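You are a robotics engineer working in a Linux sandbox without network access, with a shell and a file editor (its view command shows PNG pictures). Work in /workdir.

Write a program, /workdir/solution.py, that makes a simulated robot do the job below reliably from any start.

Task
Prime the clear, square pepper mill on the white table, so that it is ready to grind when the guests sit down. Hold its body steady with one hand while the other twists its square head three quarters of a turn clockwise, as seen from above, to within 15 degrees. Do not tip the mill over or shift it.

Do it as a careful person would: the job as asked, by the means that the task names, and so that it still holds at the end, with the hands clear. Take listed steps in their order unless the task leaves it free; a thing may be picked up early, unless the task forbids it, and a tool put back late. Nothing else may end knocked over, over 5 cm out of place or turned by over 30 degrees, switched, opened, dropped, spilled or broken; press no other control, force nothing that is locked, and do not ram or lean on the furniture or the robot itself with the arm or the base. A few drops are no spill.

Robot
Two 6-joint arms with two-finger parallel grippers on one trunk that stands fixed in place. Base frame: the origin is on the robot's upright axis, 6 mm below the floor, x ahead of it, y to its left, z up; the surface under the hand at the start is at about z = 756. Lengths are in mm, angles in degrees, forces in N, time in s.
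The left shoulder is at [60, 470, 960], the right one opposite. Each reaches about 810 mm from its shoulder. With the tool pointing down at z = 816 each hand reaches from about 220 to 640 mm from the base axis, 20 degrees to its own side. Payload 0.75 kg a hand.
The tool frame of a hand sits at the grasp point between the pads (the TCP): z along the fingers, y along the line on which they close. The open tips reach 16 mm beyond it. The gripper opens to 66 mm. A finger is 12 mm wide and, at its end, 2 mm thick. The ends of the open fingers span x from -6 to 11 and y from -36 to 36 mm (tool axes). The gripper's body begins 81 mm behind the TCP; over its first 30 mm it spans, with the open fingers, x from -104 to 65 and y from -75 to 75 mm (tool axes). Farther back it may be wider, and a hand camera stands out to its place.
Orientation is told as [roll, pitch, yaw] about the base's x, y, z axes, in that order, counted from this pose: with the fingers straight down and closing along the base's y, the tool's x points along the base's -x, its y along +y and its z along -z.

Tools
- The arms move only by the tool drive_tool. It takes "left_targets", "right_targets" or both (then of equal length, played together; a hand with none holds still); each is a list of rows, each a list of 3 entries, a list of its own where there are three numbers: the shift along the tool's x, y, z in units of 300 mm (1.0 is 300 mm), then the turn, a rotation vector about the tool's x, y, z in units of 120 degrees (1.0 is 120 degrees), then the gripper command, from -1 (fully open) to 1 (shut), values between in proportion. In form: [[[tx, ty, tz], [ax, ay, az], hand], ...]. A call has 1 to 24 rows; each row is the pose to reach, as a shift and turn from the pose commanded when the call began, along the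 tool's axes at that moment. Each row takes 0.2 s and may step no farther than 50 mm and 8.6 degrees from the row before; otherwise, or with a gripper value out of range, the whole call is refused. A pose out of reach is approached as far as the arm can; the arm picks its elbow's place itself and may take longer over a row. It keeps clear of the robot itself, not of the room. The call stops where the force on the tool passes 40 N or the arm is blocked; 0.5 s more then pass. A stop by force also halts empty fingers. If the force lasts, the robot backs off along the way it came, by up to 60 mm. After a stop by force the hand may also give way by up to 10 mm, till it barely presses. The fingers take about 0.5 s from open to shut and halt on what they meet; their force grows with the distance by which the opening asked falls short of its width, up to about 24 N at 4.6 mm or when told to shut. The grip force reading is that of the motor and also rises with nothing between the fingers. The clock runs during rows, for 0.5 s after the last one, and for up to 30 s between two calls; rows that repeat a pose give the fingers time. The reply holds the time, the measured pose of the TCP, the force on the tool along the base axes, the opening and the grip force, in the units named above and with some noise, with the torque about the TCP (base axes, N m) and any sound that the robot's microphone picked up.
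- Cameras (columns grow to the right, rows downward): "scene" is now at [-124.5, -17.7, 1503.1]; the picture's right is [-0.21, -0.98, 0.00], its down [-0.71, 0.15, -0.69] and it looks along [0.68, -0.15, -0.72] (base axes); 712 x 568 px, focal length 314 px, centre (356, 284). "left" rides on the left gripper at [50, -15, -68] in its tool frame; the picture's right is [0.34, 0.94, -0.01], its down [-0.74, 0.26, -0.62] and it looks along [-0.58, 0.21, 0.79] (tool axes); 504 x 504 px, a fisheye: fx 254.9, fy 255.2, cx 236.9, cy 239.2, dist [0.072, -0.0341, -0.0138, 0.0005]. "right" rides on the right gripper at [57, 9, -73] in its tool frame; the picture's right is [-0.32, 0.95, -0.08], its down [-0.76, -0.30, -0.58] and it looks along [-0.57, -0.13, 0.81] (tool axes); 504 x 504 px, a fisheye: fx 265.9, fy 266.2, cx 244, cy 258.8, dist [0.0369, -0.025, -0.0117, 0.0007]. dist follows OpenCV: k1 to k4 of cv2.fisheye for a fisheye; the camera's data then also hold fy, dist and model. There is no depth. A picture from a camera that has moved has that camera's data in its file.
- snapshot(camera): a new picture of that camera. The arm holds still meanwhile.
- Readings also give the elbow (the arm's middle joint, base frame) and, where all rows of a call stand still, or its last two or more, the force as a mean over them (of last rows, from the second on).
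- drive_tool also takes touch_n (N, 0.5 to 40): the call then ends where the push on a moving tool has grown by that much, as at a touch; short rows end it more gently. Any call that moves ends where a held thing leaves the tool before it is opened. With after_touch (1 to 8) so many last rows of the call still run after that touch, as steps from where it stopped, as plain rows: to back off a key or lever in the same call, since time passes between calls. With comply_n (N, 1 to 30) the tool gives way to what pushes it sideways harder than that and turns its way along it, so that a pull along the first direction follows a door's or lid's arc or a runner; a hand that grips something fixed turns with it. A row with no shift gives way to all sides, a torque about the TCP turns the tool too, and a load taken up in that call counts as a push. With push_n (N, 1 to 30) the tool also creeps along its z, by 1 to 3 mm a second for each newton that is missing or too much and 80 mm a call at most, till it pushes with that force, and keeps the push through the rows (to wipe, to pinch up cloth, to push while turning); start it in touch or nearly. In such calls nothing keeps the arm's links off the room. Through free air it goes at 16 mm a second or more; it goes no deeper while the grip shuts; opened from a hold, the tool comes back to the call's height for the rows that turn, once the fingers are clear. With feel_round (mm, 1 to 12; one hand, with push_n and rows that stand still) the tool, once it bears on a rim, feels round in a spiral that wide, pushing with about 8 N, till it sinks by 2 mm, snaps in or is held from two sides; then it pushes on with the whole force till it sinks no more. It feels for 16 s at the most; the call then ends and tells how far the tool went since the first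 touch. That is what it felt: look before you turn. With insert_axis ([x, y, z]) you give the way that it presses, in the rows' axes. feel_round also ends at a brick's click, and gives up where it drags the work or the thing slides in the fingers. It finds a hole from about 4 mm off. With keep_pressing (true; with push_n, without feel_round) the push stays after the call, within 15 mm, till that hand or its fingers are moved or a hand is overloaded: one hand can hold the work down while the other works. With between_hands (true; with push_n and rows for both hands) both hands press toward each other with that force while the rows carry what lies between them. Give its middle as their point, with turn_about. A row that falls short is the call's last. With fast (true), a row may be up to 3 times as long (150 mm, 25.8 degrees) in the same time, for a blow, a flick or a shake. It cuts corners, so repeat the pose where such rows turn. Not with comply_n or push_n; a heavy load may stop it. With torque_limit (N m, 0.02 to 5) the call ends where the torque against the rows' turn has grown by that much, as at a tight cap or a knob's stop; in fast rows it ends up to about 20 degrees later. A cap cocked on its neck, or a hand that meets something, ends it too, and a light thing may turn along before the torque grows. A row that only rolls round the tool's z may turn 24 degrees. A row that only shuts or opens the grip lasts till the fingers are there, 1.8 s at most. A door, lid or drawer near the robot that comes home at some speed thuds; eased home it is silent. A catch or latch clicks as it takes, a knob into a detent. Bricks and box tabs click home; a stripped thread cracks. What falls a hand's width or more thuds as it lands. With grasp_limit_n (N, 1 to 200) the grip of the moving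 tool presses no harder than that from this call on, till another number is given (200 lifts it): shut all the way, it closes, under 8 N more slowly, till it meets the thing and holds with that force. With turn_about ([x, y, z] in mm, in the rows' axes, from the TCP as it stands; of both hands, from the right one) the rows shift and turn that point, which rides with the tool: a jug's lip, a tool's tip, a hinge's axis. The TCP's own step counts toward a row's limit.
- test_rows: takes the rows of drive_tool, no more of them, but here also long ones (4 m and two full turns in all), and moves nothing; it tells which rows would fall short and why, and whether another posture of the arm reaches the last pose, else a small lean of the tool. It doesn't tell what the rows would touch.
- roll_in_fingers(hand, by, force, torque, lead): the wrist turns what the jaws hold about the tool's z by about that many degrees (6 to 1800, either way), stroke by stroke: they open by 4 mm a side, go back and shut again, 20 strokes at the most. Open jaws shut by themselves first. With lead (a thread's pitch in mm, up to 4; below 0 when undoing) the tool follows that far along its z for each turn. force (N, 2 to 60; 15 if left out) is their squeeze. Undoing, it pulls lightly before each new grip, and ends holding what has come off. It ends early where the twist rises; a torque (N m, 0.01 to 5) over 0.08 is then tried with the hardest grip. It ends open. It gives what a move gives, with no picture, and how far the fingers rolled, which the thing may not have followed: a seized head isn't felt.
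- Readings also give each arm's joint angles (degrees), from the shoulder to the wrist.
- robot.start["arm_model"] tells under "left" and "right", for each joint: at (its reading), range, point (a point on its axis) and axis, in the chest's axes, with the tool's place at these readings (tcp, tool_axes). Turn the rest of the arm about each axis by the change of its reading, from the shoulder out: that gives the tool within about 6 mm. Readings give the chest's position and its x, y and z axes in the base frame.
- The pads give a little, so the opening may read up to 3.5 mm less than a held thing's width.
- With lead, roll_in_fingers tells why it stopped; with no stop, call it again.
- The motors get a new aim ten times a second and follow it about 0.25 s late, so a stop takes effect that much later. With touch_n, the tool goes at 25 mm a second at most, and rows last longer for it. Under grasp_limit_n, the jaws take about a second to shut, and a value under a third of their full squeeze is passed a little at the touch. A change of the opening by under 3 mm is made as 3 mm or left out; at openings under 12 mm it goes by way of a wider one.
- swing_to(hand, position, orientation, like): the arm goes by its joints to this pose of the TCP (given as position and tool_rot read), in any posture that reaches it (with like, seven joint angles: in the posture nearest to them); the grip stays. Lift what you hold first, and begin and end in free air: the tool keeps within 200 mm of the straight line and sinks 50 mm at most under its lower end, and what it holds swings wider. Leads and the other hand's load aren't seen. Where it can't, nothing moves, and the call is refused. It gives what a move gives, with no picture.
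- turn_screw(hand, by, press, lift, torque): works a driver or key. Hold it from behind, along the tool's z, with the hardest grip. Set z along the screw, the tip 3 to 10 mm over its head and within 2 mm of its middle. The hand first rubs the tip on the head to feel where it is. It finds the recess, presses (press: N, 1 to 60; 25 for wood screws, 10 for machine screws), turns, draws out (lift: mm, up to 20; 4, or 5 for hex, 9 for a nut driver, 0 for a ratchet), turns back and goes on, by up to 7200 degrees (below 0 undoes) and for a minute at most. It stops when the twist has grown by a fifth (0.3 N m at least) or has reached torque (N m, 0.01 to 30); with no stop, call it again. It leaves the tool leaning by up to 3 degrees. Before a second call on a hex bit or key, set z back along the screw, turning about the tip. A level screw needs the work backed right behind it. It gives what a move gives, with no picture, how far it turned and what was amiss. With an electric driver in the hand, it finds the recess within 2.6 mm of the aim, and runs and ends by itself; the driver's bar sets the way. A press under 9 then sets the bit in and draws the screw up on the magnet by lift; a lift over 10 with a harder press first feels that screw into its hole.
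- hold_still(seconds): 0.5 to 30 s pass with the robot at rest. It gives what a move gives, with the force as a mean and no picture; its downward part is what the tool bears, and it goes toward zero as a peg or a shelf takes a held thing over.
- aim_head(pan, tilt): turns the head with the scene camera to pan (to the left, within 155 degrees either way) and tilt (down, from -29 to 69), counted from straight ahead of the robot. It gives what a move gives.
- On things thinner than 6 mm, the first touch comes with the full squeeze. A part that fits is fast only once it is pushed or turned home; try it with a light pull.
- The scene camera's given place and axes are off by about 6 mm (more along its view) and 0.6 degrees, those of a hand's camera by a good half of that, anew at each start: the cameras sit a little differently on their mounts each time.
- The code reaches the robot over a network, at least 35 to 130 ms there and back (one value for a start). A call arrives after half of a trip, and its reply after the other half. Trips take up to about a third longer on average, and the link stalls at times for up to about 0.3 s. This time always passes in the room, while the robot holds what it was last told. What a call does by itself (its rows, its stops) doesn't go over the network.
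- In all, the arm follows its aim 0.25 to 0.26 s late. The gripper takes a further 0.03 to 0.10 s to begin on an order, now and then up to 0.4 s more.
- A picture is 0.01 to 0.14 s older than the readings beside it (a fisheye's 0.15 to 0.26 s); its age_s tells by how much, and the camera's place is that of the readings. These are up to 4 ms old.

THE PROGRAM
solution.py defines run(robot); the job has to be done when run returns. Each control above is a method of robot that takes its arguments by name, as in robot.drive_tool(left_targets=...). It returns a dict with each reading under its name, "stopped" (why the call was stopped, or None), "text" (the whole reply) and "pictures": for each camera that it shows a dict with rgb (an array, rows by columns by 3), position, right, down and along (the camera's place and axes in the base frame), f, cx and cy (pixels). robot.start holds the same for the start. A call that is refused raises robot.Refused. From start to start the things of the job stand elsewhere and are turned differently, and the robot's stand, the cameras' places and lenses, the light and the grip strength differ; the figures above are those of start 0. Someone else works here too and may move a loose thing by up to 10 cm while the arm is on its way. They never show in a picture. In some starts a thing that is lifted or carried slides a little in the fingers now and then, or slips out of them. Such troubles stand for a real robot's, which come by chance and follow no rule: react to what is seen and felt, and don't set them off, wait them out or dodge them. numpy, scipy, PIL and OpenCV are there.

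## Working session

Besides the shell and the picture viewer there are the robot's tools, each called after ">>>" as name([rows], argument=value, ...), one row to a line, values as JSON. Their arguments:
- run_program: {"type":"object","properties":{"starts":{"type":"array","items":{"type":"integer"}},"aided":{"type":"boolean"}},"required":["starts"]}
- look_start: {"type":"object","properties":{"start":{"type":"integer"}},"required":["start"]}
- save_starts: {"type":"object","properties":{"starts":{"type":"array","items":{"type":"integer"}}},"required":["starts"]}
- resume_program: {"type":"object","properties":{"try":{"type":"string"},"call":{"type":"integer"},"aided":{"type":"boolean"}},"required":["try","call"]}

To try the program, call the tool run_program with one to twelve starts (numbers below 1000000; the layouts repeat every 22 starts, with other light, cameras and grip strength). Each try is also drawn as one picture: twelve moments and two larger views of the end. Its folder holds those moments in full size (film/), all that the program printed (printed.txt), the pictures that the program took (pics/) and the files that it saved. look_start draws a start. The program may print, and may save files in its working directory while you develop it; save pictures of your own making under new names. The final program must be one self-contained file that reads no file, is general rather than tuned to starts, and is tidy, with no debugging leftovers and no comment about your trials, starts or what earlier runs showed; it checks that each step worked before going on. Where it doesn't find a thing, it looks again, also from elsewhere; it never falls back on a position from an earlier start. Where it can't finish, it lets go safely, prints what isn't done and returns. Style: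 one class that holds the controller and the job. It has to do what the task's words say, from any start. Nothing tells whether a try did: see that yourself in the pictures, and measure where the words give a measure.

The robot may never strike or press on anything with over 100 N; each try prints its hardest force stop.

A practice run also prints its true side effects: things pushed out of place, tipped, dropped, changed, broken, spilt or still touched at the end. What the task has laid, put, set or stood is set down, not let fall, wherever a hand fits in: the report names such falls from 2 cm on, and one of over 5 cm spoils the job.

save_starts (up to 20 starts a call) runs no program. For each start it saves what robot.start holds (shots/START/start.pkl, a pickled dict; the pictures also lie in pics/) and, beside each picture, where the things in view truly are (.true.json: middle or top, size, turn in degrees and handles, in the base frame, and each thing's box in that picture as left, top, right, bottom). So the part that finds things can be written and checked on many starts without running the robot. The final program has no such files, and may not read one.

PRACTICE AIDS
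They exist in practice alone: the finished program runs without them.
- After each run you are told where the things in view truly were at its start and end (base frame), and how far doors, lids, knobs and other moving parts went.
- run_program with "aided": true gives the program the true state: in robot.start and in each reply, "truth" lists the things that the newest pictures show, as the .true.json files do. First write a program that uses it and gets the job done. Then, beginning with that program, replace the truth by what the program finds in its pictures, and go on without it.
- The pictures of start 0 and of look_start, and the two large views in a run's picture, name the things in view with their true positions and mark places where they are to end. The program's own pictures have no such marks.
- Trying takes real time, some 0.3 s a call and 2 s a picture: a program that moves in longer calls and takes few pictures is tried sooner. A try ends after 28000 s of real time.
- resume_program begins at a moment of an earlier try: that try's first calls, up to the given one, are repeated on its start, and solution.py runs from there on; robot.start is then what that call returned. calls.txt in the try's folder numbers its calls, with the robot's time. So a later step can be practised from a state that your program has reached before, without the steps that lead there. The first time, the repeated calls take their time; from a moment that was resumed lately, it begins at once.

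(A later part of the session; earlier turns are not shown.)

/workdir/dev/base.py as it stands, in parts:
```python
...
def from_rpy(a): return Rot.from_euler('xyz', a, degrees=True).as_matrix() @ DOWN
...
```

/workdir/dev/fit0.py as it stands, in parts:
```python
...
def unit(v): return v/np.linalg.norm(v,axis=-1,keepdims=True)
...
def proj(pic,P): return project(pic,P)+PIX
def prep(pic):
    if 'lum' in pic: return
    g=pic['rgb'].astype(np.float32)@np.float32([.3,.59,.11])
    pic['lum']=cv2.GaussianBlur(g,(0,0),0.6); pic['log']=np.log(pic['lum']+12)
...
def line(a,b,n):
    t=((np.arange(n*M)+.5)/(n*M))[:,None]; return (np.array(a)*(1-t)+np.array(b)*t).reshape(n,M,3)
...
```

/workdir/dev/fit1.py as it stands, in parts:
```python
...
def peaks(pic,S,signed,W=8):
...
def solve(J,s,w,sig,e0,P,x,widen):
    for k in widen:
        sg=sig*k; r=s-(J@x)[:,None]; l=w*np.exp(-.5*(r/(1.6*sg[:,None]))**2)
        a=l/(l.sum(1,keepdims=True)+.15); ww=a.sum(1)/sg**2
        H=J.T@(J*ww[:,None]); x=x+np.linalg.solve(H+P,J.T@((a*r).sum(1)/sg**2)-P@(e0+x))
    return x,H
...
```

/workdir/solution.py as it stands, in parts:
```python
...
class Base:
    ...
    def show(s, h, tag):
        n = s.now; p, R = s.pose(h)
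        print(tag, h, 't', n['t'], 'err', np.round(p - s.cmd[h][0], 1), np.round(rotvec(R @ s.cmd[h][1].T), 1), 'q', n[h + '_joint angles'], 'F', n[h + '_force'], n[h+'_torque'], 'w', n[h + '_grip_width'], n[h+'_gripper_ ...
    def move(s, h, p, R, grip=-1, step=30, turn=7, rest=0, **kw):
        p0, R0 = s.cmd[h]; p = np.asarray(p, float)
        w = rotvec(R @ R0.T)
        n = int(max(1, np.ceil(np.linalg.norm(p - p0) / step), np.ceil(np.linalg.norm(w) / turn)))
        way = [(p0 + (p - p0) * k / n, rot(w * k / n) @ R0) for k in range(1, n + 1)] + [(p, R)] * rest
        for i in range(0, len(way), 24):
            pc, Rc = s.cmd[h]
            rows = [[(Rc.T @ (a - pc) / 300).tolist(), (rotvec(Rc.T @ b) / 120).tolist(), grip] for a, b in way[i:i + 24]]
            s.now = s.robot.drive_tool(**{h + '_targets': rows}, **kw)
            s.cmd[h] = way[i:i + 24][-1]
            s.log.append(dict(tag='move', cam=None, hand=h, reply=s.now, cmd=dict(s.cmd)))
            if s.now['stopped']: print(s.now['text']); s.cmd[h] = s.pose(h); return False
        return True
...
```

View /tmp/m0.png

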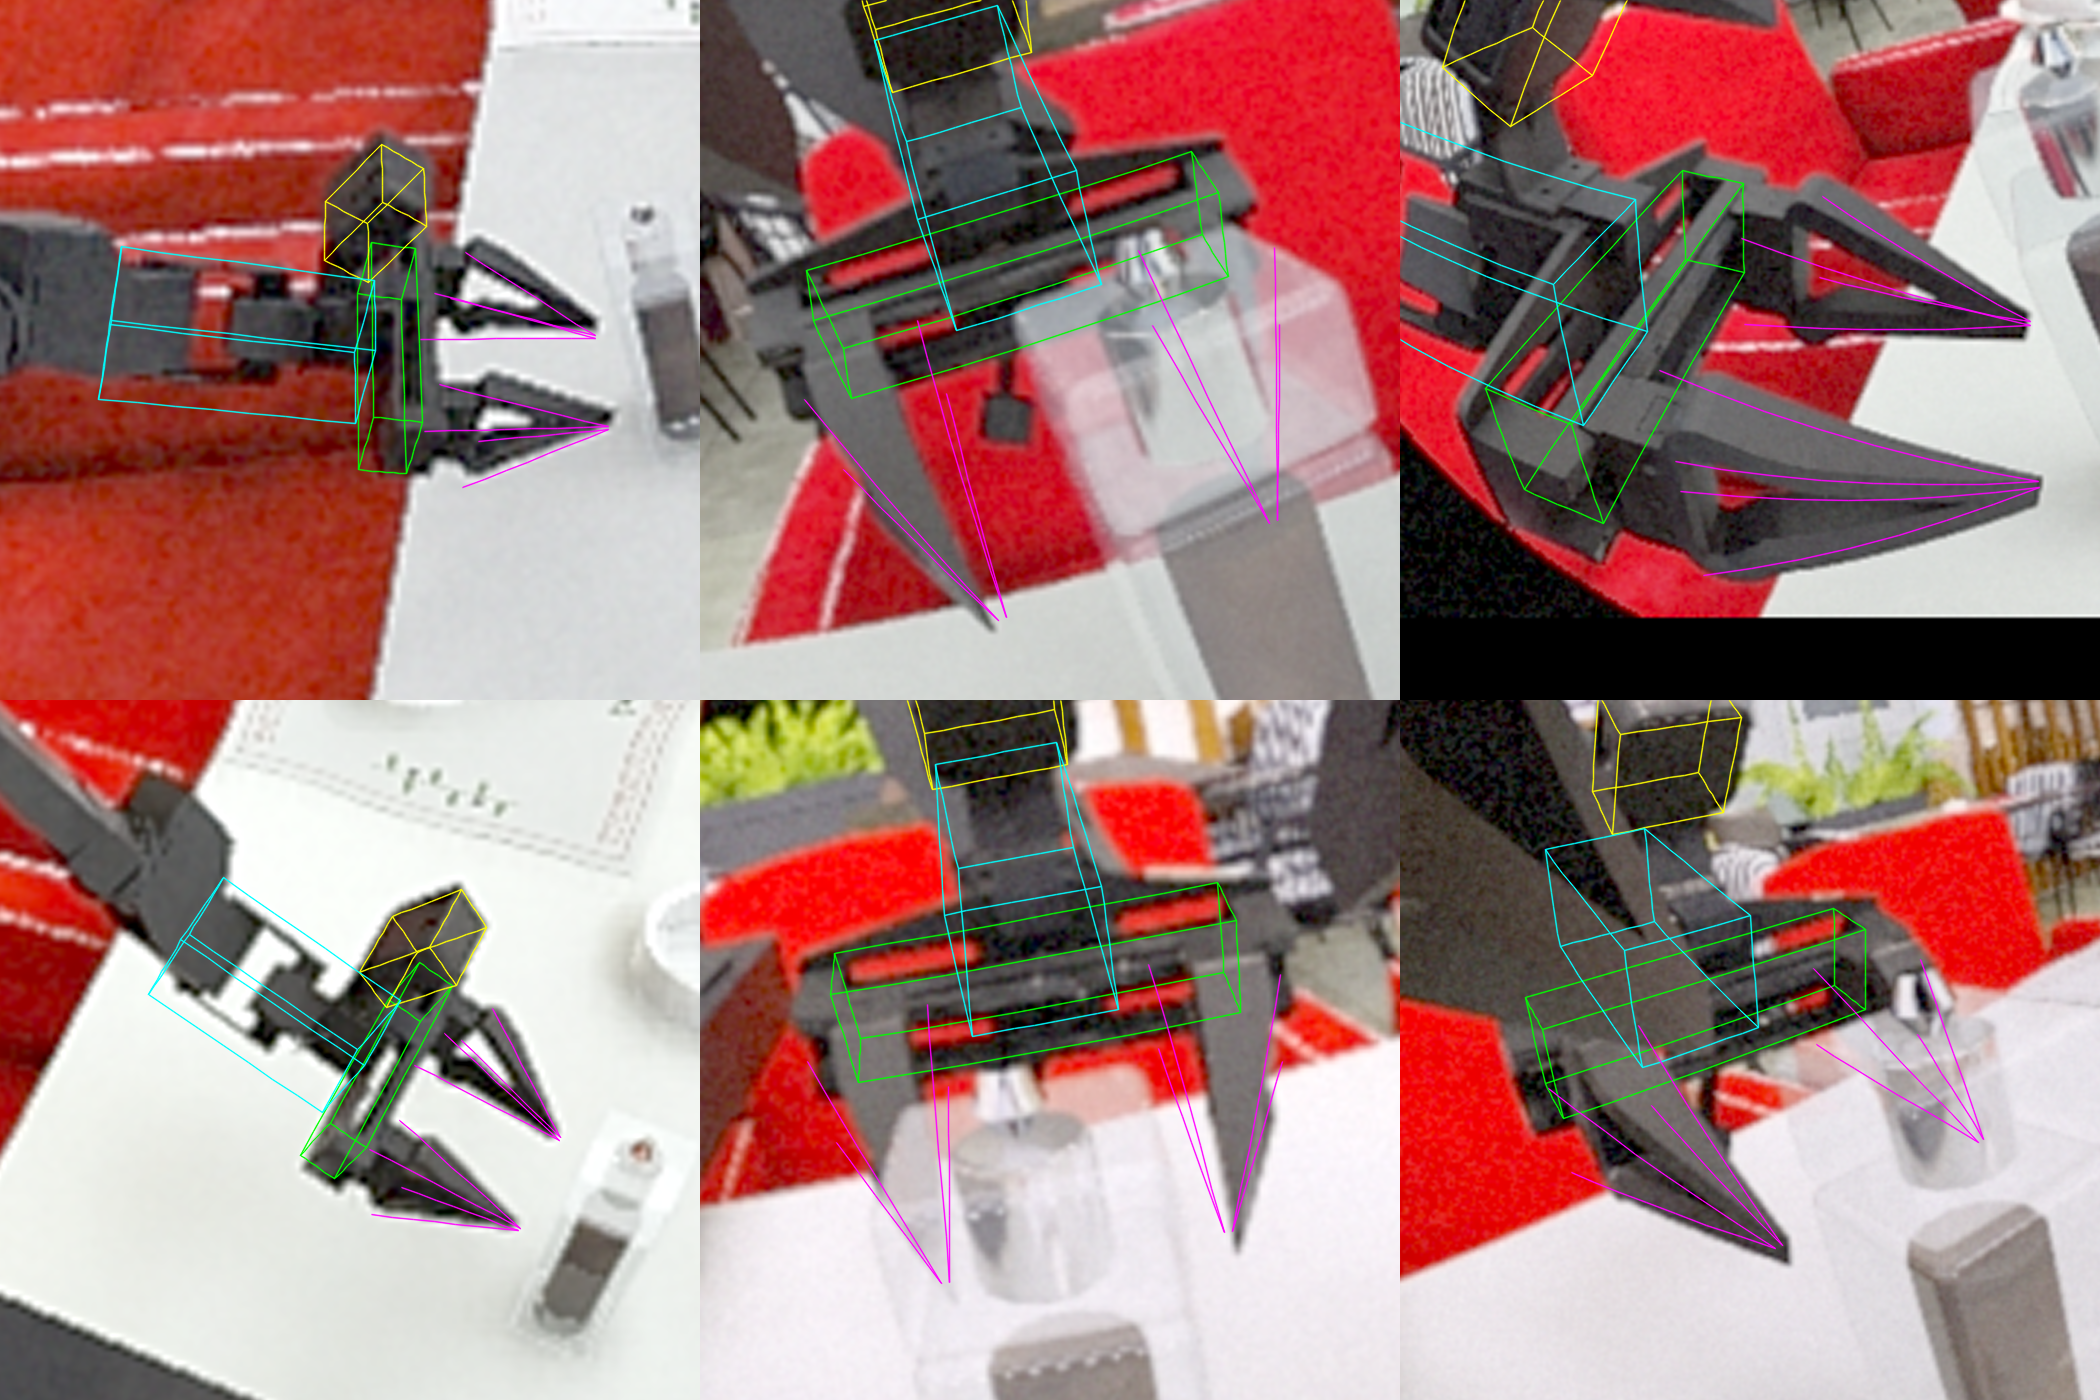

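View /tmp/m1.png

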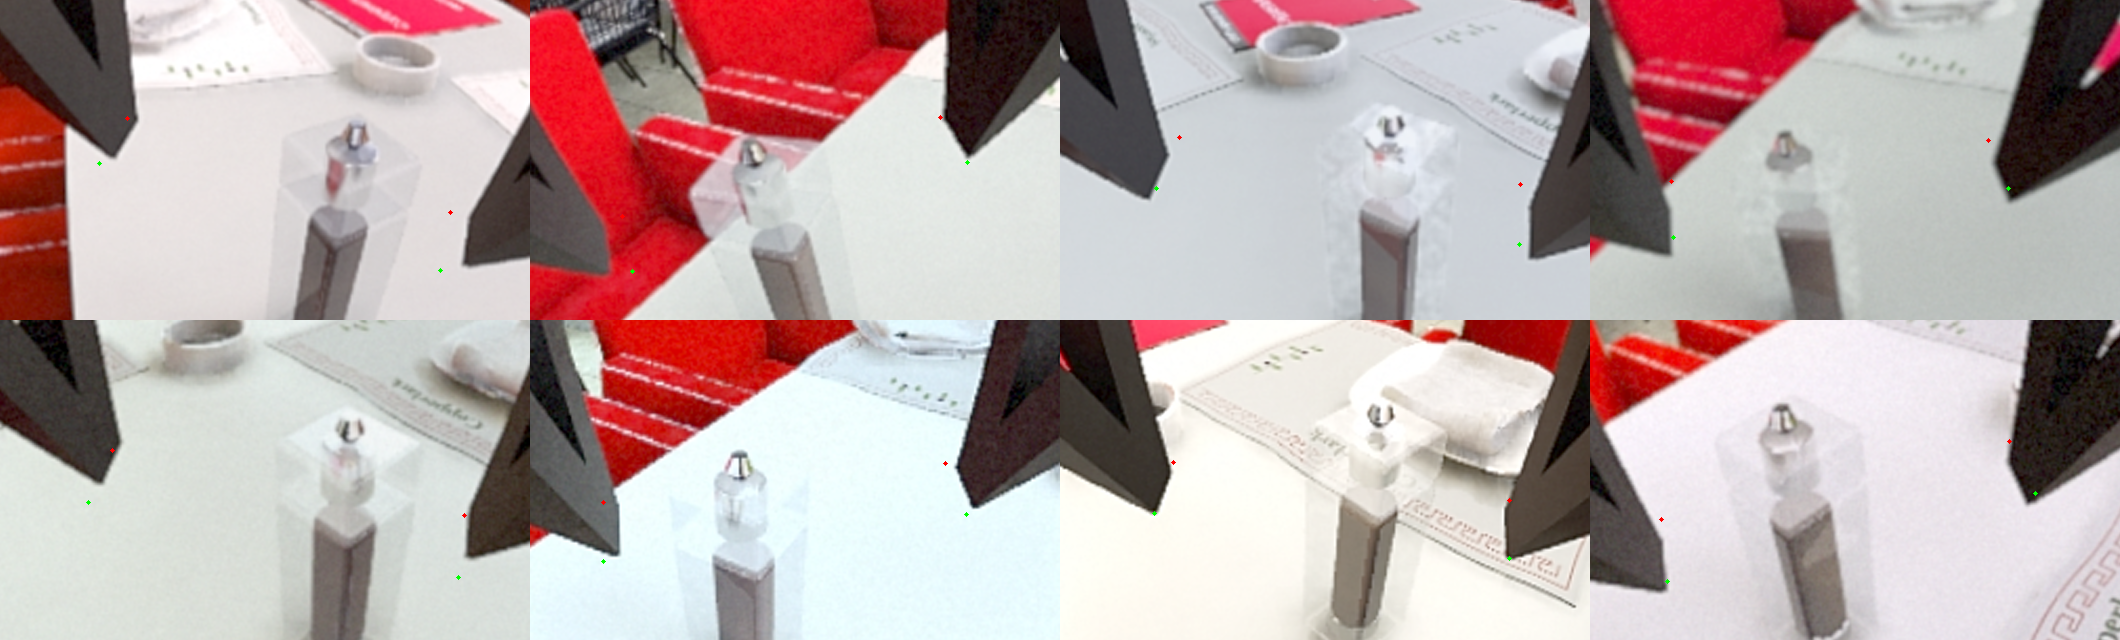

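```bash
cd /workdir; cat > /tmp/t.py <<'EOF'
import sys,os; sys.path.insert(0,'/workdir/dev')
from fit1 import *
from scipy.optimize import least_squares
np.set_printoptions(suppress=True,precision=1,linewidth=200,formatter={'float':lambda x:'%5.1f'%x})
F=pickle.load(open('/tmp/F1.pkl','rb'))
V=[]
for f in F:
    if f['e']['tag']=='top':
        n=f['e']['now'];h=f['e']['cam']; V.append(dict(pic=f['pic'],p=np.array(n[h+'_position']),R=from_rpy(n[h+'_tool_rot']),id=(f['st'],h,'top')))
for i in sorted(map(int,os.listdir('shots'))):
    n=pickle.load(open(f'shots/{i}/start.pkl','rb'))
    for h in('left','right'):
        pic=n['pictures'][h]; prep(pic); V.append(dict(pic=pic,p=np.array(n[h+'_position']),R=from_rpy(n[h+'_tool_rot']),id=(i,h)))
def outline(g):
    pts=np.array([[g[4],g[5],-25],[g[0],g[1],16],[g[2],g[3],16],[g[6],g[7],-15]]); S=[]
    for P in (pts[::-1],pts*[1,-1,1]):
        for a,b,n in zip(P[:-1],P[1:],(4,2,4)): S.append(line(a+.1*(b-a),b+.1*(a-b),n))
    return np.concatenate(S)
g=np.array([-3,34,7.5,34,-10,35,12,48.])
def coarsef(v,g):
    S=outline(g)@v['R'].T+v['p']; pic=v['pic']; uv=proj(pic,S); t=unit(uv[:,-1]-uv[:,0]); n=np.c_[-t[:,1],t[:,0]]
    G=np.stack(np.meshgrid(*[np.arange(-10,10.1,1)]*3),-1).reshape(-1,3)
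    uv=proj(pic,S[:,M//2]-(G@v['R'].T)[:,None]); sc=0
    for m in (2,5):
        i=np.rint(uv+m*n).astype(int).clip(0,503); j=np.rint(uv-m*n).astype(int).clip(0,503)
        sc=sc+np.clip(pic['log'][i[...,1],i[...,0]]-pic['log'][j[...,1],j[...,0]],-.2,.6).mean(1)/2
    return G[sc.argmax()],sc.max()
for rnd in range(3):
    for v in V:
        v['o'],v['sc']=coarsef(v,g)
        S=(outline(g)-v['o'])@v['R'].T+v['p']; uv,n,s,w=peaks(v['pic'],S,np.ones(len(S),bool),W=8 if rnd==0 else 4)
        v['uv']=uv+n*s[:,:1]; v['n']=n; v['w']=w[:,0]
    U=[v for v in V if v['sc']>(.3 if rnd==0 else .45)]
    def res(x):
        X=outline(x[:8])[:,M//2]
        return np.r_[np.concatenate([v['w']*((proj(v['pic'],(X-x[8+3*k:11+3*k])@v['R'].T+v['p'])-v['uv'])*v['n']).sum(1)/.4 for k,v in enumerate(U)]),x[8:]/3]
    s=least_squares(res,np.r_[g,np.concatenate([v['o'] for v in U])],loss='soft_l1',max_nfev=12); g=s.x[:8]; O=s.x[8:].reshape(-1,3)
    print(len(U),g,np.median(np.abs(s.fun))*.4,O.mean(0),O.std(0))
for v,o in zip(U,O):
    if v['id'][0] in(0,7,6,13): print(v['id'],o,'%.2f'%v['sc'])
print(np.array([v['sc']*10 for v in V]))
EOF
time python3 /tmp/t.py
```

```text
56 [ -3.1  34.0   7.1  34.3 -16.2  37.4  11.9  51.3] 0.2388378998582996 [ -0.2  -0.2  -2.2] [  3.4   2.2   5.3]
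52 [ -3.3  34.1   7.3  34.2 -17.6  37.9  12.2  51.2] 0.19479806483718282 [  0.1  -0.0  -2.6] [  3.2   2.2   4.2]
52 [ -3.1  33.8   7.5  34.0 -17.6  37.8  12.5  50.5] 0.18334541453593856 [  0.1   0.0  -2.2] [  2.8   2.1   3.4]
(0, 'left', 'top') [  1.4   2.7  -0.8] 0.60
(0, 'right', 'top') [ -2.0  -2.2   3.4] 0.52
(7, 'left', 'top') [ -3.8   0.5   0.4] 0.60
(7, 'right', 'top') [ -2.6  -0.4  -3.2] 0.55
(6, 'left', 'top') [  4.6   0.4  -3.0] 0.60
(6, 'right', 'top') [  2.1   3.0  -4.3] 0.53
(13, 'left', 'top') [  1.0  -0.9  -4.3] 0.59
(13, 'right', 'top') [ -0.3  -0.7  -5.5] 0.60
(0, 'left') [  0.9   2.9  -1.1] 0.54
(0, 'right') [ -1.7  -2.1   3.3] 0.60
(6, 'left') [  4.7   0.4  -2.5] 0.50
(6, 'right') [  2.3   3.2  -3.9] 0.56
(7, 'left') [ -3.8   0.1   0.5] 0.50
(7, 'right') [ -2.2  -0.6  -3.6] 0.60
(13, 'left') [  1.0  -0.9  -4.6] 0.54
(13, 'right') [ -0.4  -0.2  -5.5] 0.56
[  6.0   5.2   6.0   5.5   6.0   5.3   5.9   6.0   5.4   6.0   5.7   5.2   4.0   4.8   4.7   5.8   5.4   6.0   5.3   5.4   5.0   5.6   5.0   6.0   5.1   5.2   4.5   6.0   5.5   5.8   4.8   6.0   5.5
   6.0   5.4   5.6   5.4   6.0   4.6   4.2   4.4   5.7   5.8   4.5   5.2   5.9   5.2   4.3   4.7   6.0   5.2   5.4   5.9   5.5   5.3   5.8]
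real	0m15.414s
user	0m17.197s
sys	0m1.287s
```

```bash
cd /workdir; cat > dev/main.py <<'EOF'
"""Prime the square pepper mill: one hand holds its body, the other turns its head.

The head is turned in strokes about the mill's axis, with a new grip for each. As the
motor readings miss the hands' true places, a Kalman filter learns the arms' errors along
with the mill's pose from every picture of the mill. Lengths in mm, angles in degrees.
"""
from types import SimpleNamespace

import cv2
import numpy as np
from scipy.ndimage import gaussian_filter1d, map_coordinates
from scipy.spatial import cKDTree
from scipy.spatial.transform import Rotation

TURN = 270.0                    # clockwise, seen from above
TOLERANCE = 15.0
HANDS = ("left", "right")
UP = np.array([0.0, 0.0, 1.0])
FINGERS_DOWN = np.diag([-1.0, 1.0, -1.0])
OPEN, SHUT = -1.0, 1.0
TABLE_HEIGHT = 756.0            # roughly; where the search begins

# The mill, from its foot: a clear body and head, a dark core on a steel ring, a knob.
HALF_WIDTH, ROUNDING = 25.0, 3.0
BODY_TOP, HEAD_BOTTOM, HEAD_TOP, KNOB_TOP = 125.0, 127.0, 158.0, 174.0
CORE_RADIUS, CORE_BOTTOM, CORE_TOP = 16.0, 18.0, 108.0
MIDDLE = 65.0                   # height of the point that the mill's pose refers to
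YAWS = np.arange(0.0, 90.0)

# The arms. A moving joint trails its command by LAG (when falling, when rising).
JOINTS = [0, 1, 3, 4, 5, 6]
LAG = np.array([[-0.25, -1.6, -1.0, -0.3, -0.5, -0.3], [0.25, 1.0, 0.4, 0.3, 0.2, 0.3]])
FULL_MOMENT = np.array([1.0, 610.0, 360.0, 60.0, 70.0, 9.0])    # of the arm's weight, kg mm
FINGER_OUTLINE = np.array([[-17.6, 37.8, -25], [-3.1, 33.8, 16], [7.5, 34, 16], [12.5, 50.5, -15]])

# The filter's state: the mill's shift and turn, then for each arm the joints' zero
# errors, their sag under the full moment, and the camera's shift and turn on its bracket.
ARM_STATE = {"left": 6, "right": 24}
ARM_MEAN = np.r_[np.zeros(6), 0, 0.6, 0.4, 0.3, 0.3, 0, np.zeros(6)]
ARM_SPREAD = np.r_[1.3, 1.3, 1.3, 3.5, 2.5, 2.5, 0.01, 0.4, 0.4, 0.6, 0.6, 0.3, 3.5, 3.5, 4, 0.5, 0.5, 0.5]
SAMPLES = 7                     # points along one piece of an edge


def unit(v):
    return v / np.linalg.norm(v, axis=-1, keepdims=True)


def rot(vector):
    return cv2.Rodrigues(np.radians(np.asarray(vector, float)))[0]


def rotvec(matrix):
    return np.degrees(Rotation.from_matrix(matrix).as_rotvec())


def wrap(angle, period=360.0):
    return (angle + period / 2) % period - period / 2


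def bearing(v):
    return np.degrees(np.arctan2(v[1], v[0]))


def moved(pose, step):
    """A pose (place, axes) after a shift and a turn, both along the base's axes."""
    return pose[0] + step[:3], rot(step[3:6]) @ pose[1]


def difference(pose, other):
    return np.r_[pose[0] - other[0], rotvec(pose[1] @ other[1].T)]


def block(xs, ys, zs):
    return np.array([[x, y, z] for z in zs for y in ys for x in xs], float)


class MillPrimer:
    """The controller and the job."""

    class Lost(Exception):
        """The mill isn't where it was taken to be."""

    class Failed(Exception):
        """The job can't go on."""

    def __init__(self, robot):
        self.robot = robot
        self.reading = robot.start
        self.random = np.random.default_rng(0)
        self.arms = {hand: self.make_arm(hand) for hand in HANDS}
        self.read(robot.start)
        self.anchor = self.state = self.cov = self.yaw_votes = None
        self.hold = self.twist = self.home = None
        self.head_start = self.turned = 0.0

    # ------------------------------------------------------------------ kinematics

    def make_arm(self, hand):
        start = self.robot.start
        model = start["arm_model"][hand]
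        chest = np.array(start["chest position"])
        place, axes = self.read_pose(hand)
        return SimpleNamespace(
            at=np.array(model["at"])[JOINTS], limits=np.array(model["range"])[JOINTS],
            points=np.array(model["point"])[JOINTS] + chest, axes=unit(np.array(model["axis"])[JOINTS]),
            tool=(place, axes), camera=axes.T @ (start["pictures"][hand]["position"] - place),
            q=np.array(model["at"])[JOINTS], command=(place, axes), grip=OPEN,
            lags=LAG.copy(), lag=LAG.mean(0))

    def read_pose(self, hand):
        turn = Rotation.from_euler("xyz", self.reading[hand + "_tool_rot"], degrees=True)
        return np.array(self.reading[hand + "_position"], float), turn.as_matrix() @ FINGERS_DOWN

    def read(self, reply):
        """Take in a reply. The tool's pose tells the joints more finely than their readings do."""
        self.reading = reply
        for hand, arm in self.arms.items():
            rough = np.array(reply[hand + "_joint angles"], float)[JOINTS]
            arm.q = rough + self.joint_step(hand, rough, self.read_pose(hand), damping=400)[0]

    def chain(self, hand, q):
        """The tool's pose, and the joints' points and axes, at these joint angles."""
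        arm = self.arms[hand]
        turn, shift, points, axes = np.eye(3), np.zeros(3), [], []
        for point, axis, angle in zip(arm.points, arm.axes, q - arm.at):
            points.append(turn @ point + shift)
            axes.append(turn @ axis)
            turn = turn @ rot(axis * angle)
            shift = points[-1] - turn @ point
        return (turn @ arm.tool[0] + shift, turn @ arm.tool[1]), np.array(points), np.array(axes)

    def joint_step(self, hand, q, goal, damping=25):
        """One damped Newton step toward a pose, and how far off that pose is."""
        pose, points, axes = self.chain(hand, q)
        error = difference(goal, pose) * np.repeat([1, np.radians(200)], 3)
        jac = np.c_[np.cross(axes, pose[0] - points), 200 * axes].T
        step = np.degrees(np.linalg.solve(jac.T @ jac + damping * np.eye(6), jac.T @ error))
        return step, np.linalg.norm(error)

    def true_joints(self, hand, q, state):
        errors = ARM_MEAN if state is None else state[ARM_STATE[hand]:]
        (place, tool), points, axes = self.chain(hand, q)
        moment = np.zeros(6)
        for mass, centre, n in ((0.8, (points[1] + points[2]) / 2, 2), (0.75, (points[2] + points[4]) / 2, 3),
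                                (0.9, place + tool @ [-10, 0, -110], 6)):
            lever = centre - points[:n]
            moment[:n] += mass * (lever[:, 0] * axes[:n, 1] - lever[:, 1] * axes[:n, 0])
        return q + errors[:6] + errors[6:12] * moment / FULL_MOMENT

    def true_pose(self, hand):
        return self.chain(hand, self.true_joints(hand, self.arms[hand].q, self.state))[0]

    def joints_for(self, hand, pose, q):
        """Motor angles near q that truly bring the tool to a pose; None if there are none."""
        q = np.array(q, float)
        for _ in range(40):
            step, error = self.joint_step(hand, self.true_joints(hand, q, self.state), pose)
            if error < 0.2:
                limits = self.arms[hand].limits
                return q if np.all((q > limits[:, 0]) & (q < limits[:, 1])) else None
            q += step * min(1, 20 / np.abs(step).max())
        return None

    def posture(self, hand, pose):
        """Motor angles for a pose, with the elbow up and the wrist least wound up."""
        arm = self.arms[hand]
        wrist = pose[0] - 200 * pose[1][:, 2]
        swing = wrap(bearing(wrist - arm.points[1]) - bearing(arm.points[4] - arm.points[1]))
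        waist = arm.at[0] + swing * arm.axes[0, 2]
        found = [self.joints_for(hand, pose, [waist, 35, 80, 0, bend, 0]) for bend in (60, -60)]
        found = [q for q in found if q is not None]
        found += [np.r_[q[:3], wrap(q[3] + 180), -q[4], wrap(q[5] + 180)] for q in found]
        if not found:
            return None
        return self.joints_for(hand, pose, min(found, key=lambda q: abs(q[3]) + abs(q[5])))

    def hand_parts(self, hand, opening=66.0):
        """The hand as convex parts of eight corners each, in its tool frame."""
        finger = np.r_[block((-24, 16), (36, 68), (-55,)), block((-4, 8), (33, 36), (16,))]
        side = [finger, block((-24, 18), (36, 68), (-81, -55))]
        side = [part - [0, (66 - opening) / 2, 0] for part in side]
        return side + [part * [1, -1, 1] for part in side] + [
            block((-26, 20), (-75, 75), (-105, -81)),
            block((-35, 25), (-27, 27), (-225, -105)),
            block((-65, -30), (-20, 20), (-135, -110)),
            block((-22, 22), (-22, 22), (-24, 1)) @ rot([0, 25, 0]).T + [-83, 0, -104],
            block((-11, 11), (-11, 11), (-20, 2)) + self.arms[hand].camera]

    def hand_cloud(self, hand):
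        """Points that fill the hand, in its tool frame."""
        clouds = []
        for part in self.hand_parts(hand):
            corners = part.reshape(2, 2, 2, 3)
            counts = [int(np.abs(np.diff(corners, axis=k)).max() / 8) + 2 for k in range(3)]
            blends = [np.linspace([1, 0], [0, 1], n) for n in counts]
            clouds.append(np.einsum("ai,bj,ck,ijkx->abcx", *blends, corners).reshape(-1, 3))
        return np.concatenate(clouds)

    # ---------------------------------------------------------------------- motion

    def send(self, hand, poses):
        """Command a series of poses, in as many rows and calls as that takes."""
        arm = self.arms[hand]
        way, last = [], arm.command
        for pose in poses:
            step = difference(pose, last)
            n = int(max(np.linalg.norm(step[:3]) / 48, np.linalg.norm(step[3:]) / 8.3)) + 1
            way += [moved(last, step * k / n) for k in range(1, n + 1)]
            last = pose
        for first in range(0, len(way), 24):
            part = way[first:first + 24]
            axes = arm.command[1]
            steps = [difference(pose, arm.command) for pose in part]
            rows = [[(s[:3] @ axes / 300).tolist(), (s[3:] @ axes / 120).tolist(), arm.grip] for s in steps]
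            self.read(self.robot.drive_tool(**{hand + "_targets": rows}))
            arm.command = part[-1]
            if self.reading["stopped"]:
                arm.command = self.read_pose(hand)
                print(self.reading['text'][:600]) #DBG
                raise self.Failed(f"the {hand} arm was stopped ({self.reading['stopped']})")

    def follow(self, hand, poses):
        """Take the true tool through poses, leading each joint by what its friction holds back."""
        arm = self.arms[hand]
        q, commands, run = arm.q, [], np.zeros(6)
        for pose in poses:
            goal = self.joints_for(hand, pose, q)
            if goal is None:
                raise self.Failed(f"the {hand} arm can't reach far enough")
            step, q = goal - q, goal
            run = np.where(run * step > 0, run + step, step)
            edge = np.where(step > 0, arm.lags[1], arm.lags[0])
            arm.lag = arm.lag + (edge - arm.lag) * np.minimum(1, np.abs(step) / 0.08)
            commands.append(self.chain(hand, q + arm.lag)[0])
        self.send(hand, commands + commands[-1:])
        dbg_move(self, hand, q, run, poses[-1]) #DBG
        if arm.grip == OPEN:
            for joint in np.flatnonzero(np.abs(run) > 0.15):
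                arm.lags[int(run[joint] > 0), joint] += 0.6 * np.clip(q[joint] - arm.q[joint], -0.6, 0.6)

    def move(self, hand, goal, stride=15.0):
        """Go straight to a pose."""
        start = self.true_pose(hand)
        step = difference(goal, start)
        n = int(max(np.linalg.norm(step[:3]) / stride, np.linalg.norm(step[3:]) / 4)) + 1
        self.follow(hand, [moved(start, step * k / n) for k in range(1, n + 1)])

    def settle(self, hand, goal):
        """Trim the tool's pose; returns what is left of the error."""
        for tries_left in range(3, -1, -1):
            error = difference(goal, self.true_pose(hand))
            if not tries_left or np.abs(error).max() < 1.2:
                return error
            self.move(hand, goal)

    def swing(self, hand, pose, like=None):
        """Go by the joints to a pose in free air."""
        arm = self.arms[hand]
        q = self.posture(hand, pose) if like is None else self.joints_for(hand, pose, like)
        if q is None:
            raise self.Failed(f"the {hand} arm can't reach far enough")
        place, axes = self.chain(hand, q)[0]
        angles = Rotation.from_matrix(axes @ FINGERS_DOWN).as_euler("xyz", degrees=True)
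        run = q - arm.q #DBG
        self.read(self.robot.swing_to(hand=hand, position=place.tolist(), orientation=angles.tolist(),
                                      like=np.insert(q, 2, 0).tolist()))
        arm.command, arm.lag = (place, axes), q - arm.q
        dbg_move(self, hand, q, run, pose, 'swing') #DBG
        if self.reading["stopped"]:
            arm.command = self.read_pose(hand)
            raise self.Failed(f"the {hand} arm was stopped ({self.reading['stopped']})")

    def set_grip(self, hand, grip):
        """Open or shut the fingers, with each joint resting midway in its friction."""
        arm = self.arms[hand]
        arm.grip, arm.lag = grip, arm.lags.mean(0)
        self.send(hand, [self.chain(hand, arm.q + arm.lag)[0]] * 4)
        dbg_move(self, hand, arm.q, arm.q * 0, self.true_pose(hand), 'grip') #DBG
        return self.reading[hand + "_grip_width"]

    # -------------------------------------------------------------------- pictures

    def picture(self, camera):
        return self.prepared(self.robot.snapshot(camera=camera)["pictures"][camera])

    @staticmethod
    def prepared(shot):
        grey = cv2.GaussianBlur(np.asarray(shot["rgb"], np.float32) @ np.float32([0.3, 0.59, 0.11]), (0, 0), 0.6)
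        usable = np.zeros(grey.shape, np.uint8)
        usable[3:-3, 3:-3] = 1
        if shot.get("dist") is not None:
            rows, cols = np.indices(grey.shape)
            usable[np.hypot(cols - shot["cx"], rows - shot["cy"]) > 1.03 * shot["f"]] = 0
        return SimpleNamespace(
            grey=grey, log=np.log(grey + 12), usable=usable, place=np.array(shot["position"], float),
            axes=np.array([shot["right"], shot["down"], shot["along"]]).T, dist=shot.get("dist"),
            rgb=shot["rgb"], #DBG
            focal=np.array([shot["f"], shot.get("fy", shot["f"])]), centre=np.array([shot["cx"], shot["cy"]]) - 0.5)

    @staticmethod
    def project(pic, points):
        local = (points - pic.place) @ pic.axes
        if pic.dist is None:
            return pic.centre + pic.focal * local[..., :2] / np.maximum(local[..., 2:], 1)
        radius = np.linalg.norm(local[..., :2], axis=-1, keepdims=True) + 1e-9
        angle = np.arctan2(radius, local[..., 2:])
        bent = angle * np.polyval(np.r_[pic.dist[::-1], 1], angle ** 2)
        return pic.centre + pic.focal * local[..., :2] * bent / radius

    @staticmethod
    def pixel(image, at):
        index = np.clip(np.rint(at), 0, [image.shape[1] - 1, image.shape[0] - 1]).astype(int)
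        return image[index[..., 1], index[..., 0]]

    def as_seen(self, hand, pose, state):
        """Where a true pose appears to be, going by the place that is given for a hand's camera."""
        arm = self.arms[hand]
        bracket = state[ARM_STATE[hand] + 12:][:6]
        place, axes = self.chain(hand, self.true_joints(hand, arm.q, state))[0]
        read_place, read_axes = self.read_pose(hand)
        turn = read_axes @ (axes @ rot(bracket[3:])).T
        lens = place + axes @ (arm.camera + bracket[:3])
        return read_place + read_axes @ arm.camera + turn @ (pose[0] - lens), turn @ pose[1]

    def mask_hands(self, pic, viewer, mill):
        """Rule out the pixels where a hand stands before the mill."""
        toward = unit((mill[0] - pic.place) * [1, 1, 0])
        for hand in HANDS:
            place, axes = self.as_seen(viewer, self.true_pose(hand), self.state)
            parts = self.hand_parts(hand, self.reading[hand + "_grip_width"])
            for part in parts[:4] if hand == viewer else parts:
                corners = part @ axes.T + place
                if hand != viewer and (corners.mean(0) - mill[0]) @ toward > 0:
                    continue
                points = np.linspace(corners[:4], corners[4:], 6).reshape(-1, 3)
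                points = points[unit(points - pic.place) @ pic.axes[:, 2] > 0.3]
                if len(points) > 2:
                    hull = cv2.convexHull(np.int32(self.project(pic, points)))
                    cv2.fillConvexPoly(pic.usable, hull, 0)
                    cv2.polylines(pic.usable, [hull], True, 0, 7)

    # ---------------------------------------------------------- fitting the outline

    def core_score(self, pic, middles, axis, gap):
        """How much each of these places looks like the mill's dark core, at most 0.6."""
        feet = middles - MIDDLE * axis
        height = ((pic.place - feet) @ axis)[:, None]
        front = pic.place - feet - height * axis
        distance = np.maximum(np.linalg.norm(front, axis=1, keepdims=True), 40)
        front = front / distance
        across = np.cross(axis, front)
        slope = np.clip((height - BODY_TOP) / (distance - HALF_WIDTH), 0, 2)
        dark_top = np.minimum(CORE_TOP, BODY_TOP - 27 * slope)     # seen through the head, the core is pale
        cos = CORE_RADIUS / distance

        def upward(point):
            ray = unit(point - pic.place)
            return gap * unit(axis - (ray @ axis)[:, None] * ray)

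        pairs = []
        for side in (-1, 1):
            normal = cos * front + side * np.sqrt(1 - cos ** 2) * across
            for share in np.linspace(0.06, 0.94, 8):
                point = feet + (CORE_BOTTOM + share * (dark_top - CORE_BOTTOM)) * axis + CORE_RADIUS * normal
                pairs.append((point - gap * normal, point + gap * normal))
        for angle in (-0.5, 0, 0.5):
            rim = CORE_RADIUS * (np.cos(angle) * front + np.sin(angle) * across)
            low = feet + CORE_BOTTOM * axis + rim
            high = feet + CORE_TOP * axis + np.where(height > CORE_TOP, -rim, rim)
            dark = high - axis * np.maximum(0, CORE_TOP - BODY_TOP + 48 * slope)
            pairs += [(low + upward(low), low - upward(low)), (dark - upward(dark), high + upward(high))]
        at = self.project(pic, np.array(pairs))
        inner, outer = self.pixel(pic.log, at).swapaxes(0, 1)
        seen = self.pixel(pic.usable, at).all(1)
        shade = (inner * seen).sum(0) / np.maximum(seen.sum(0), 1)
        score = np.clip(outer - inner, -0.2, 0.6) - np.clip(np.abs(inner - shade) - 0.15, 0, 0.6)
        return (score * seen).sum(0) / (0.75 * seen.sum(0) + 0.25 * len(pairs))

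    @staticmethod
    def line(start, end, pieces):
        share = (np.arange(pieces * SAMPLES)[:, None] + 0.5) / (pieces * SAMPLES)
        return (start + share * (end - start)).reshape(pieces, SAMPLES, 3)

    def core_edges(self, eye):
        """The core's outline as seen from eye, which is told from the mill's foot."""
        front, distance = np.arctan2(eye[1], eye[0]), np.hypot(eye[0], eye[1])
        span = np.arccos(CORE_RADIUS / distance)

        def rim(angle, z):
            return np.stack([CORE_RADIUS * np.cos(front + angle), CORE_RADIUS * np.sin(front + angle),
                             z + 0 * angle], -1)

        def arc(first, last, z):
            return rim(np.linspace(first, last, 3 * SAMPLES), z).reshape(3, SAMPLES, 3)

        edges = [self.line(rim(span, CORE_BOTTOM + 4), rim(span, CORE_TOP - 4), 8),
                 self.line(rim(-span, CORE_TOP - 4), rim(-span, CORE_BOTTOM + 4), 8),
                 arc(-0.7 * span, 0.7 * span, CORE_BOTTOM),
                 arc(np.pi - 1.2, np.pi + 1.2, CORE_TOP) if eye[2] > CORE_TOP
                 else arc(0.7 * span, -0.7 * span, CORE_TOP)]
        return [(piece, 0.15) for edge in edges for piece in edge]

    def box_edges(self, eye, bottom, top, turn=0.0):
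        """The edges of a rounded box that show from eye: pieces, each with how vague it is."""
        faces = np.array([[1, 0, 0], [0, 1, 0], [-1, 0, 0], [0, -1, 0]]) @ rot(UP * turn).T
        facing = faces @ eye > HALF_WIDTH
        flat = HALF_WIDTH - ROUNDING
        edges = []

        def add(start, end, outward, pieces, on_outline):
            normal = unit(np.cross(end - start, start - eye) if on_outline else outward)
            normal = normal * ROUNDING * np.sign(normal @ outward)
            edges.extend((piece, 0.35 if on_outline else 1.0)
                         for piece in self.line(start + normal, end + normal, pieces))

        for i in range(4):
            face, along = faces[i], faces[(i + 1) % 4]
            corner, half = flat * (face + along), (flat - 2) * along
            if facing[i] != facing[(i + 1) % 4]:
                add(corner + (bottom + 4) * UP, corner + (top - 4) * UP, corner, round((top - bottom) / 17), True)
            if facing[i] or eye[2] > top:
                centre = flat * face + (top - ROUNDING) * UP
                add(centre - half, centre + half, face + UP, 3, facing[i] != (eye[2] > top))
            if facing[i] and bottom == 0:
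                centre = flat * face + ROUNDING * UP
                add(centre - half, centre + half, face - UP, 3, True)
        return edges

    def edge_marks(self, pic, pieces, dark):
        """Look across each piece for edges: dark-to-light steps where dark is set, else any faint mark.

        Returns the pieces' normals in the picture, and the offsets and weights of their four best marks.
        """
        at = self.project(pic, pieces)
        along = at[:, -1] - at[:, 0]
        normals = unit(along[:, ::-1] * [-1, 1])
        offsets = np.arange(-10, 10.01, 0.25)
        grid = at[:, :, None] + offsets[:, None] * normals[:, None, None]
        profile = map_coordinates(pic.grey, [grid[..., 1], grid[..., 0]], order=1, mode="nearest").mean(1)
        slope = 4 * gaussian_filter1d(profile, 2, axis=1, order=1, mode="nearest")
        energy = gaussian_filter1d(np.hypot(slope, 1.1 * np.gradient(slope, 0.25, axis=1)), 2, axis=1)
        signal, offsets = np.where(dark[:, None], slope, energy)[:, 8:-8], offsets[8:-8]
        peak = (signal > np.roll(signal, 1, 1)) & (signal >= np.roll(signal, -1, 1))
        peak[:, [0, -1]] = False
        step = np.clip((signal / (profile.max(1, keepdims=True) + 20) - 0.015) / 0.08, 0, 1)
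        faint = 0.6 * np.clip((signal / (np.quantile(energy, 0.4, axis=1, keepdims=True) + 0.15) - 1.2) / 2, 0, 1)
        trust = self.pixel(pic.usable, at).all(1) * np.minimum(np.linalg.norm(along, axis=1) / 8, 1)
        weights = np.where(dark[:, None], step, faint) * peak * trust[:, None]
        best = np.argsort(-weights, 1)[:, :4]
        return normals, offsets[best], np.take_along_axis(weights, best, 1)

    def match(self, pic, pose, edges, dark_count):
        """The marks near edges that ride with a pose, and how a change of that pose moves the edges."""
        pieces = np.array([piece for piece, _ in edges])
        dark = np.arange(len(edges)) < dark_count
        normals, offsets, weights = self.edge_marks(pic, pieces @ pose[1].T + pose[0], dark)
        poses = [pose] + [moved(pose, step) for step in 0.01 * np.eye(6)]
        points = np.array([pieces[:, SAMPLES // 2] @ axes.T + place for place, axes in poses])
        at = self.project(pic, points)
        scale = pic.focal[0] / np.linalg.norm(points[0] - pic.place, axis=1)
        blur = np.hypot(np.where(dark, 0.3, 0.5), scale * [vague for _, vague in edges])
        return SimpleNamespace(jac=((at[1:] - at[0]) * normals).sum(-1).T / 0.01,
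                               offsets=offsets, weights=weights, blur=blur[:, None])

    def match_mill(self, pic, pose, clear=True, head=None):
        """Match the core; with clear also the body, and the head where its turn is given."""
        eye = (pic.place - pose[0]) @ pose[1] + MIDDLE * UP
        edges = self.core_edges(eye)
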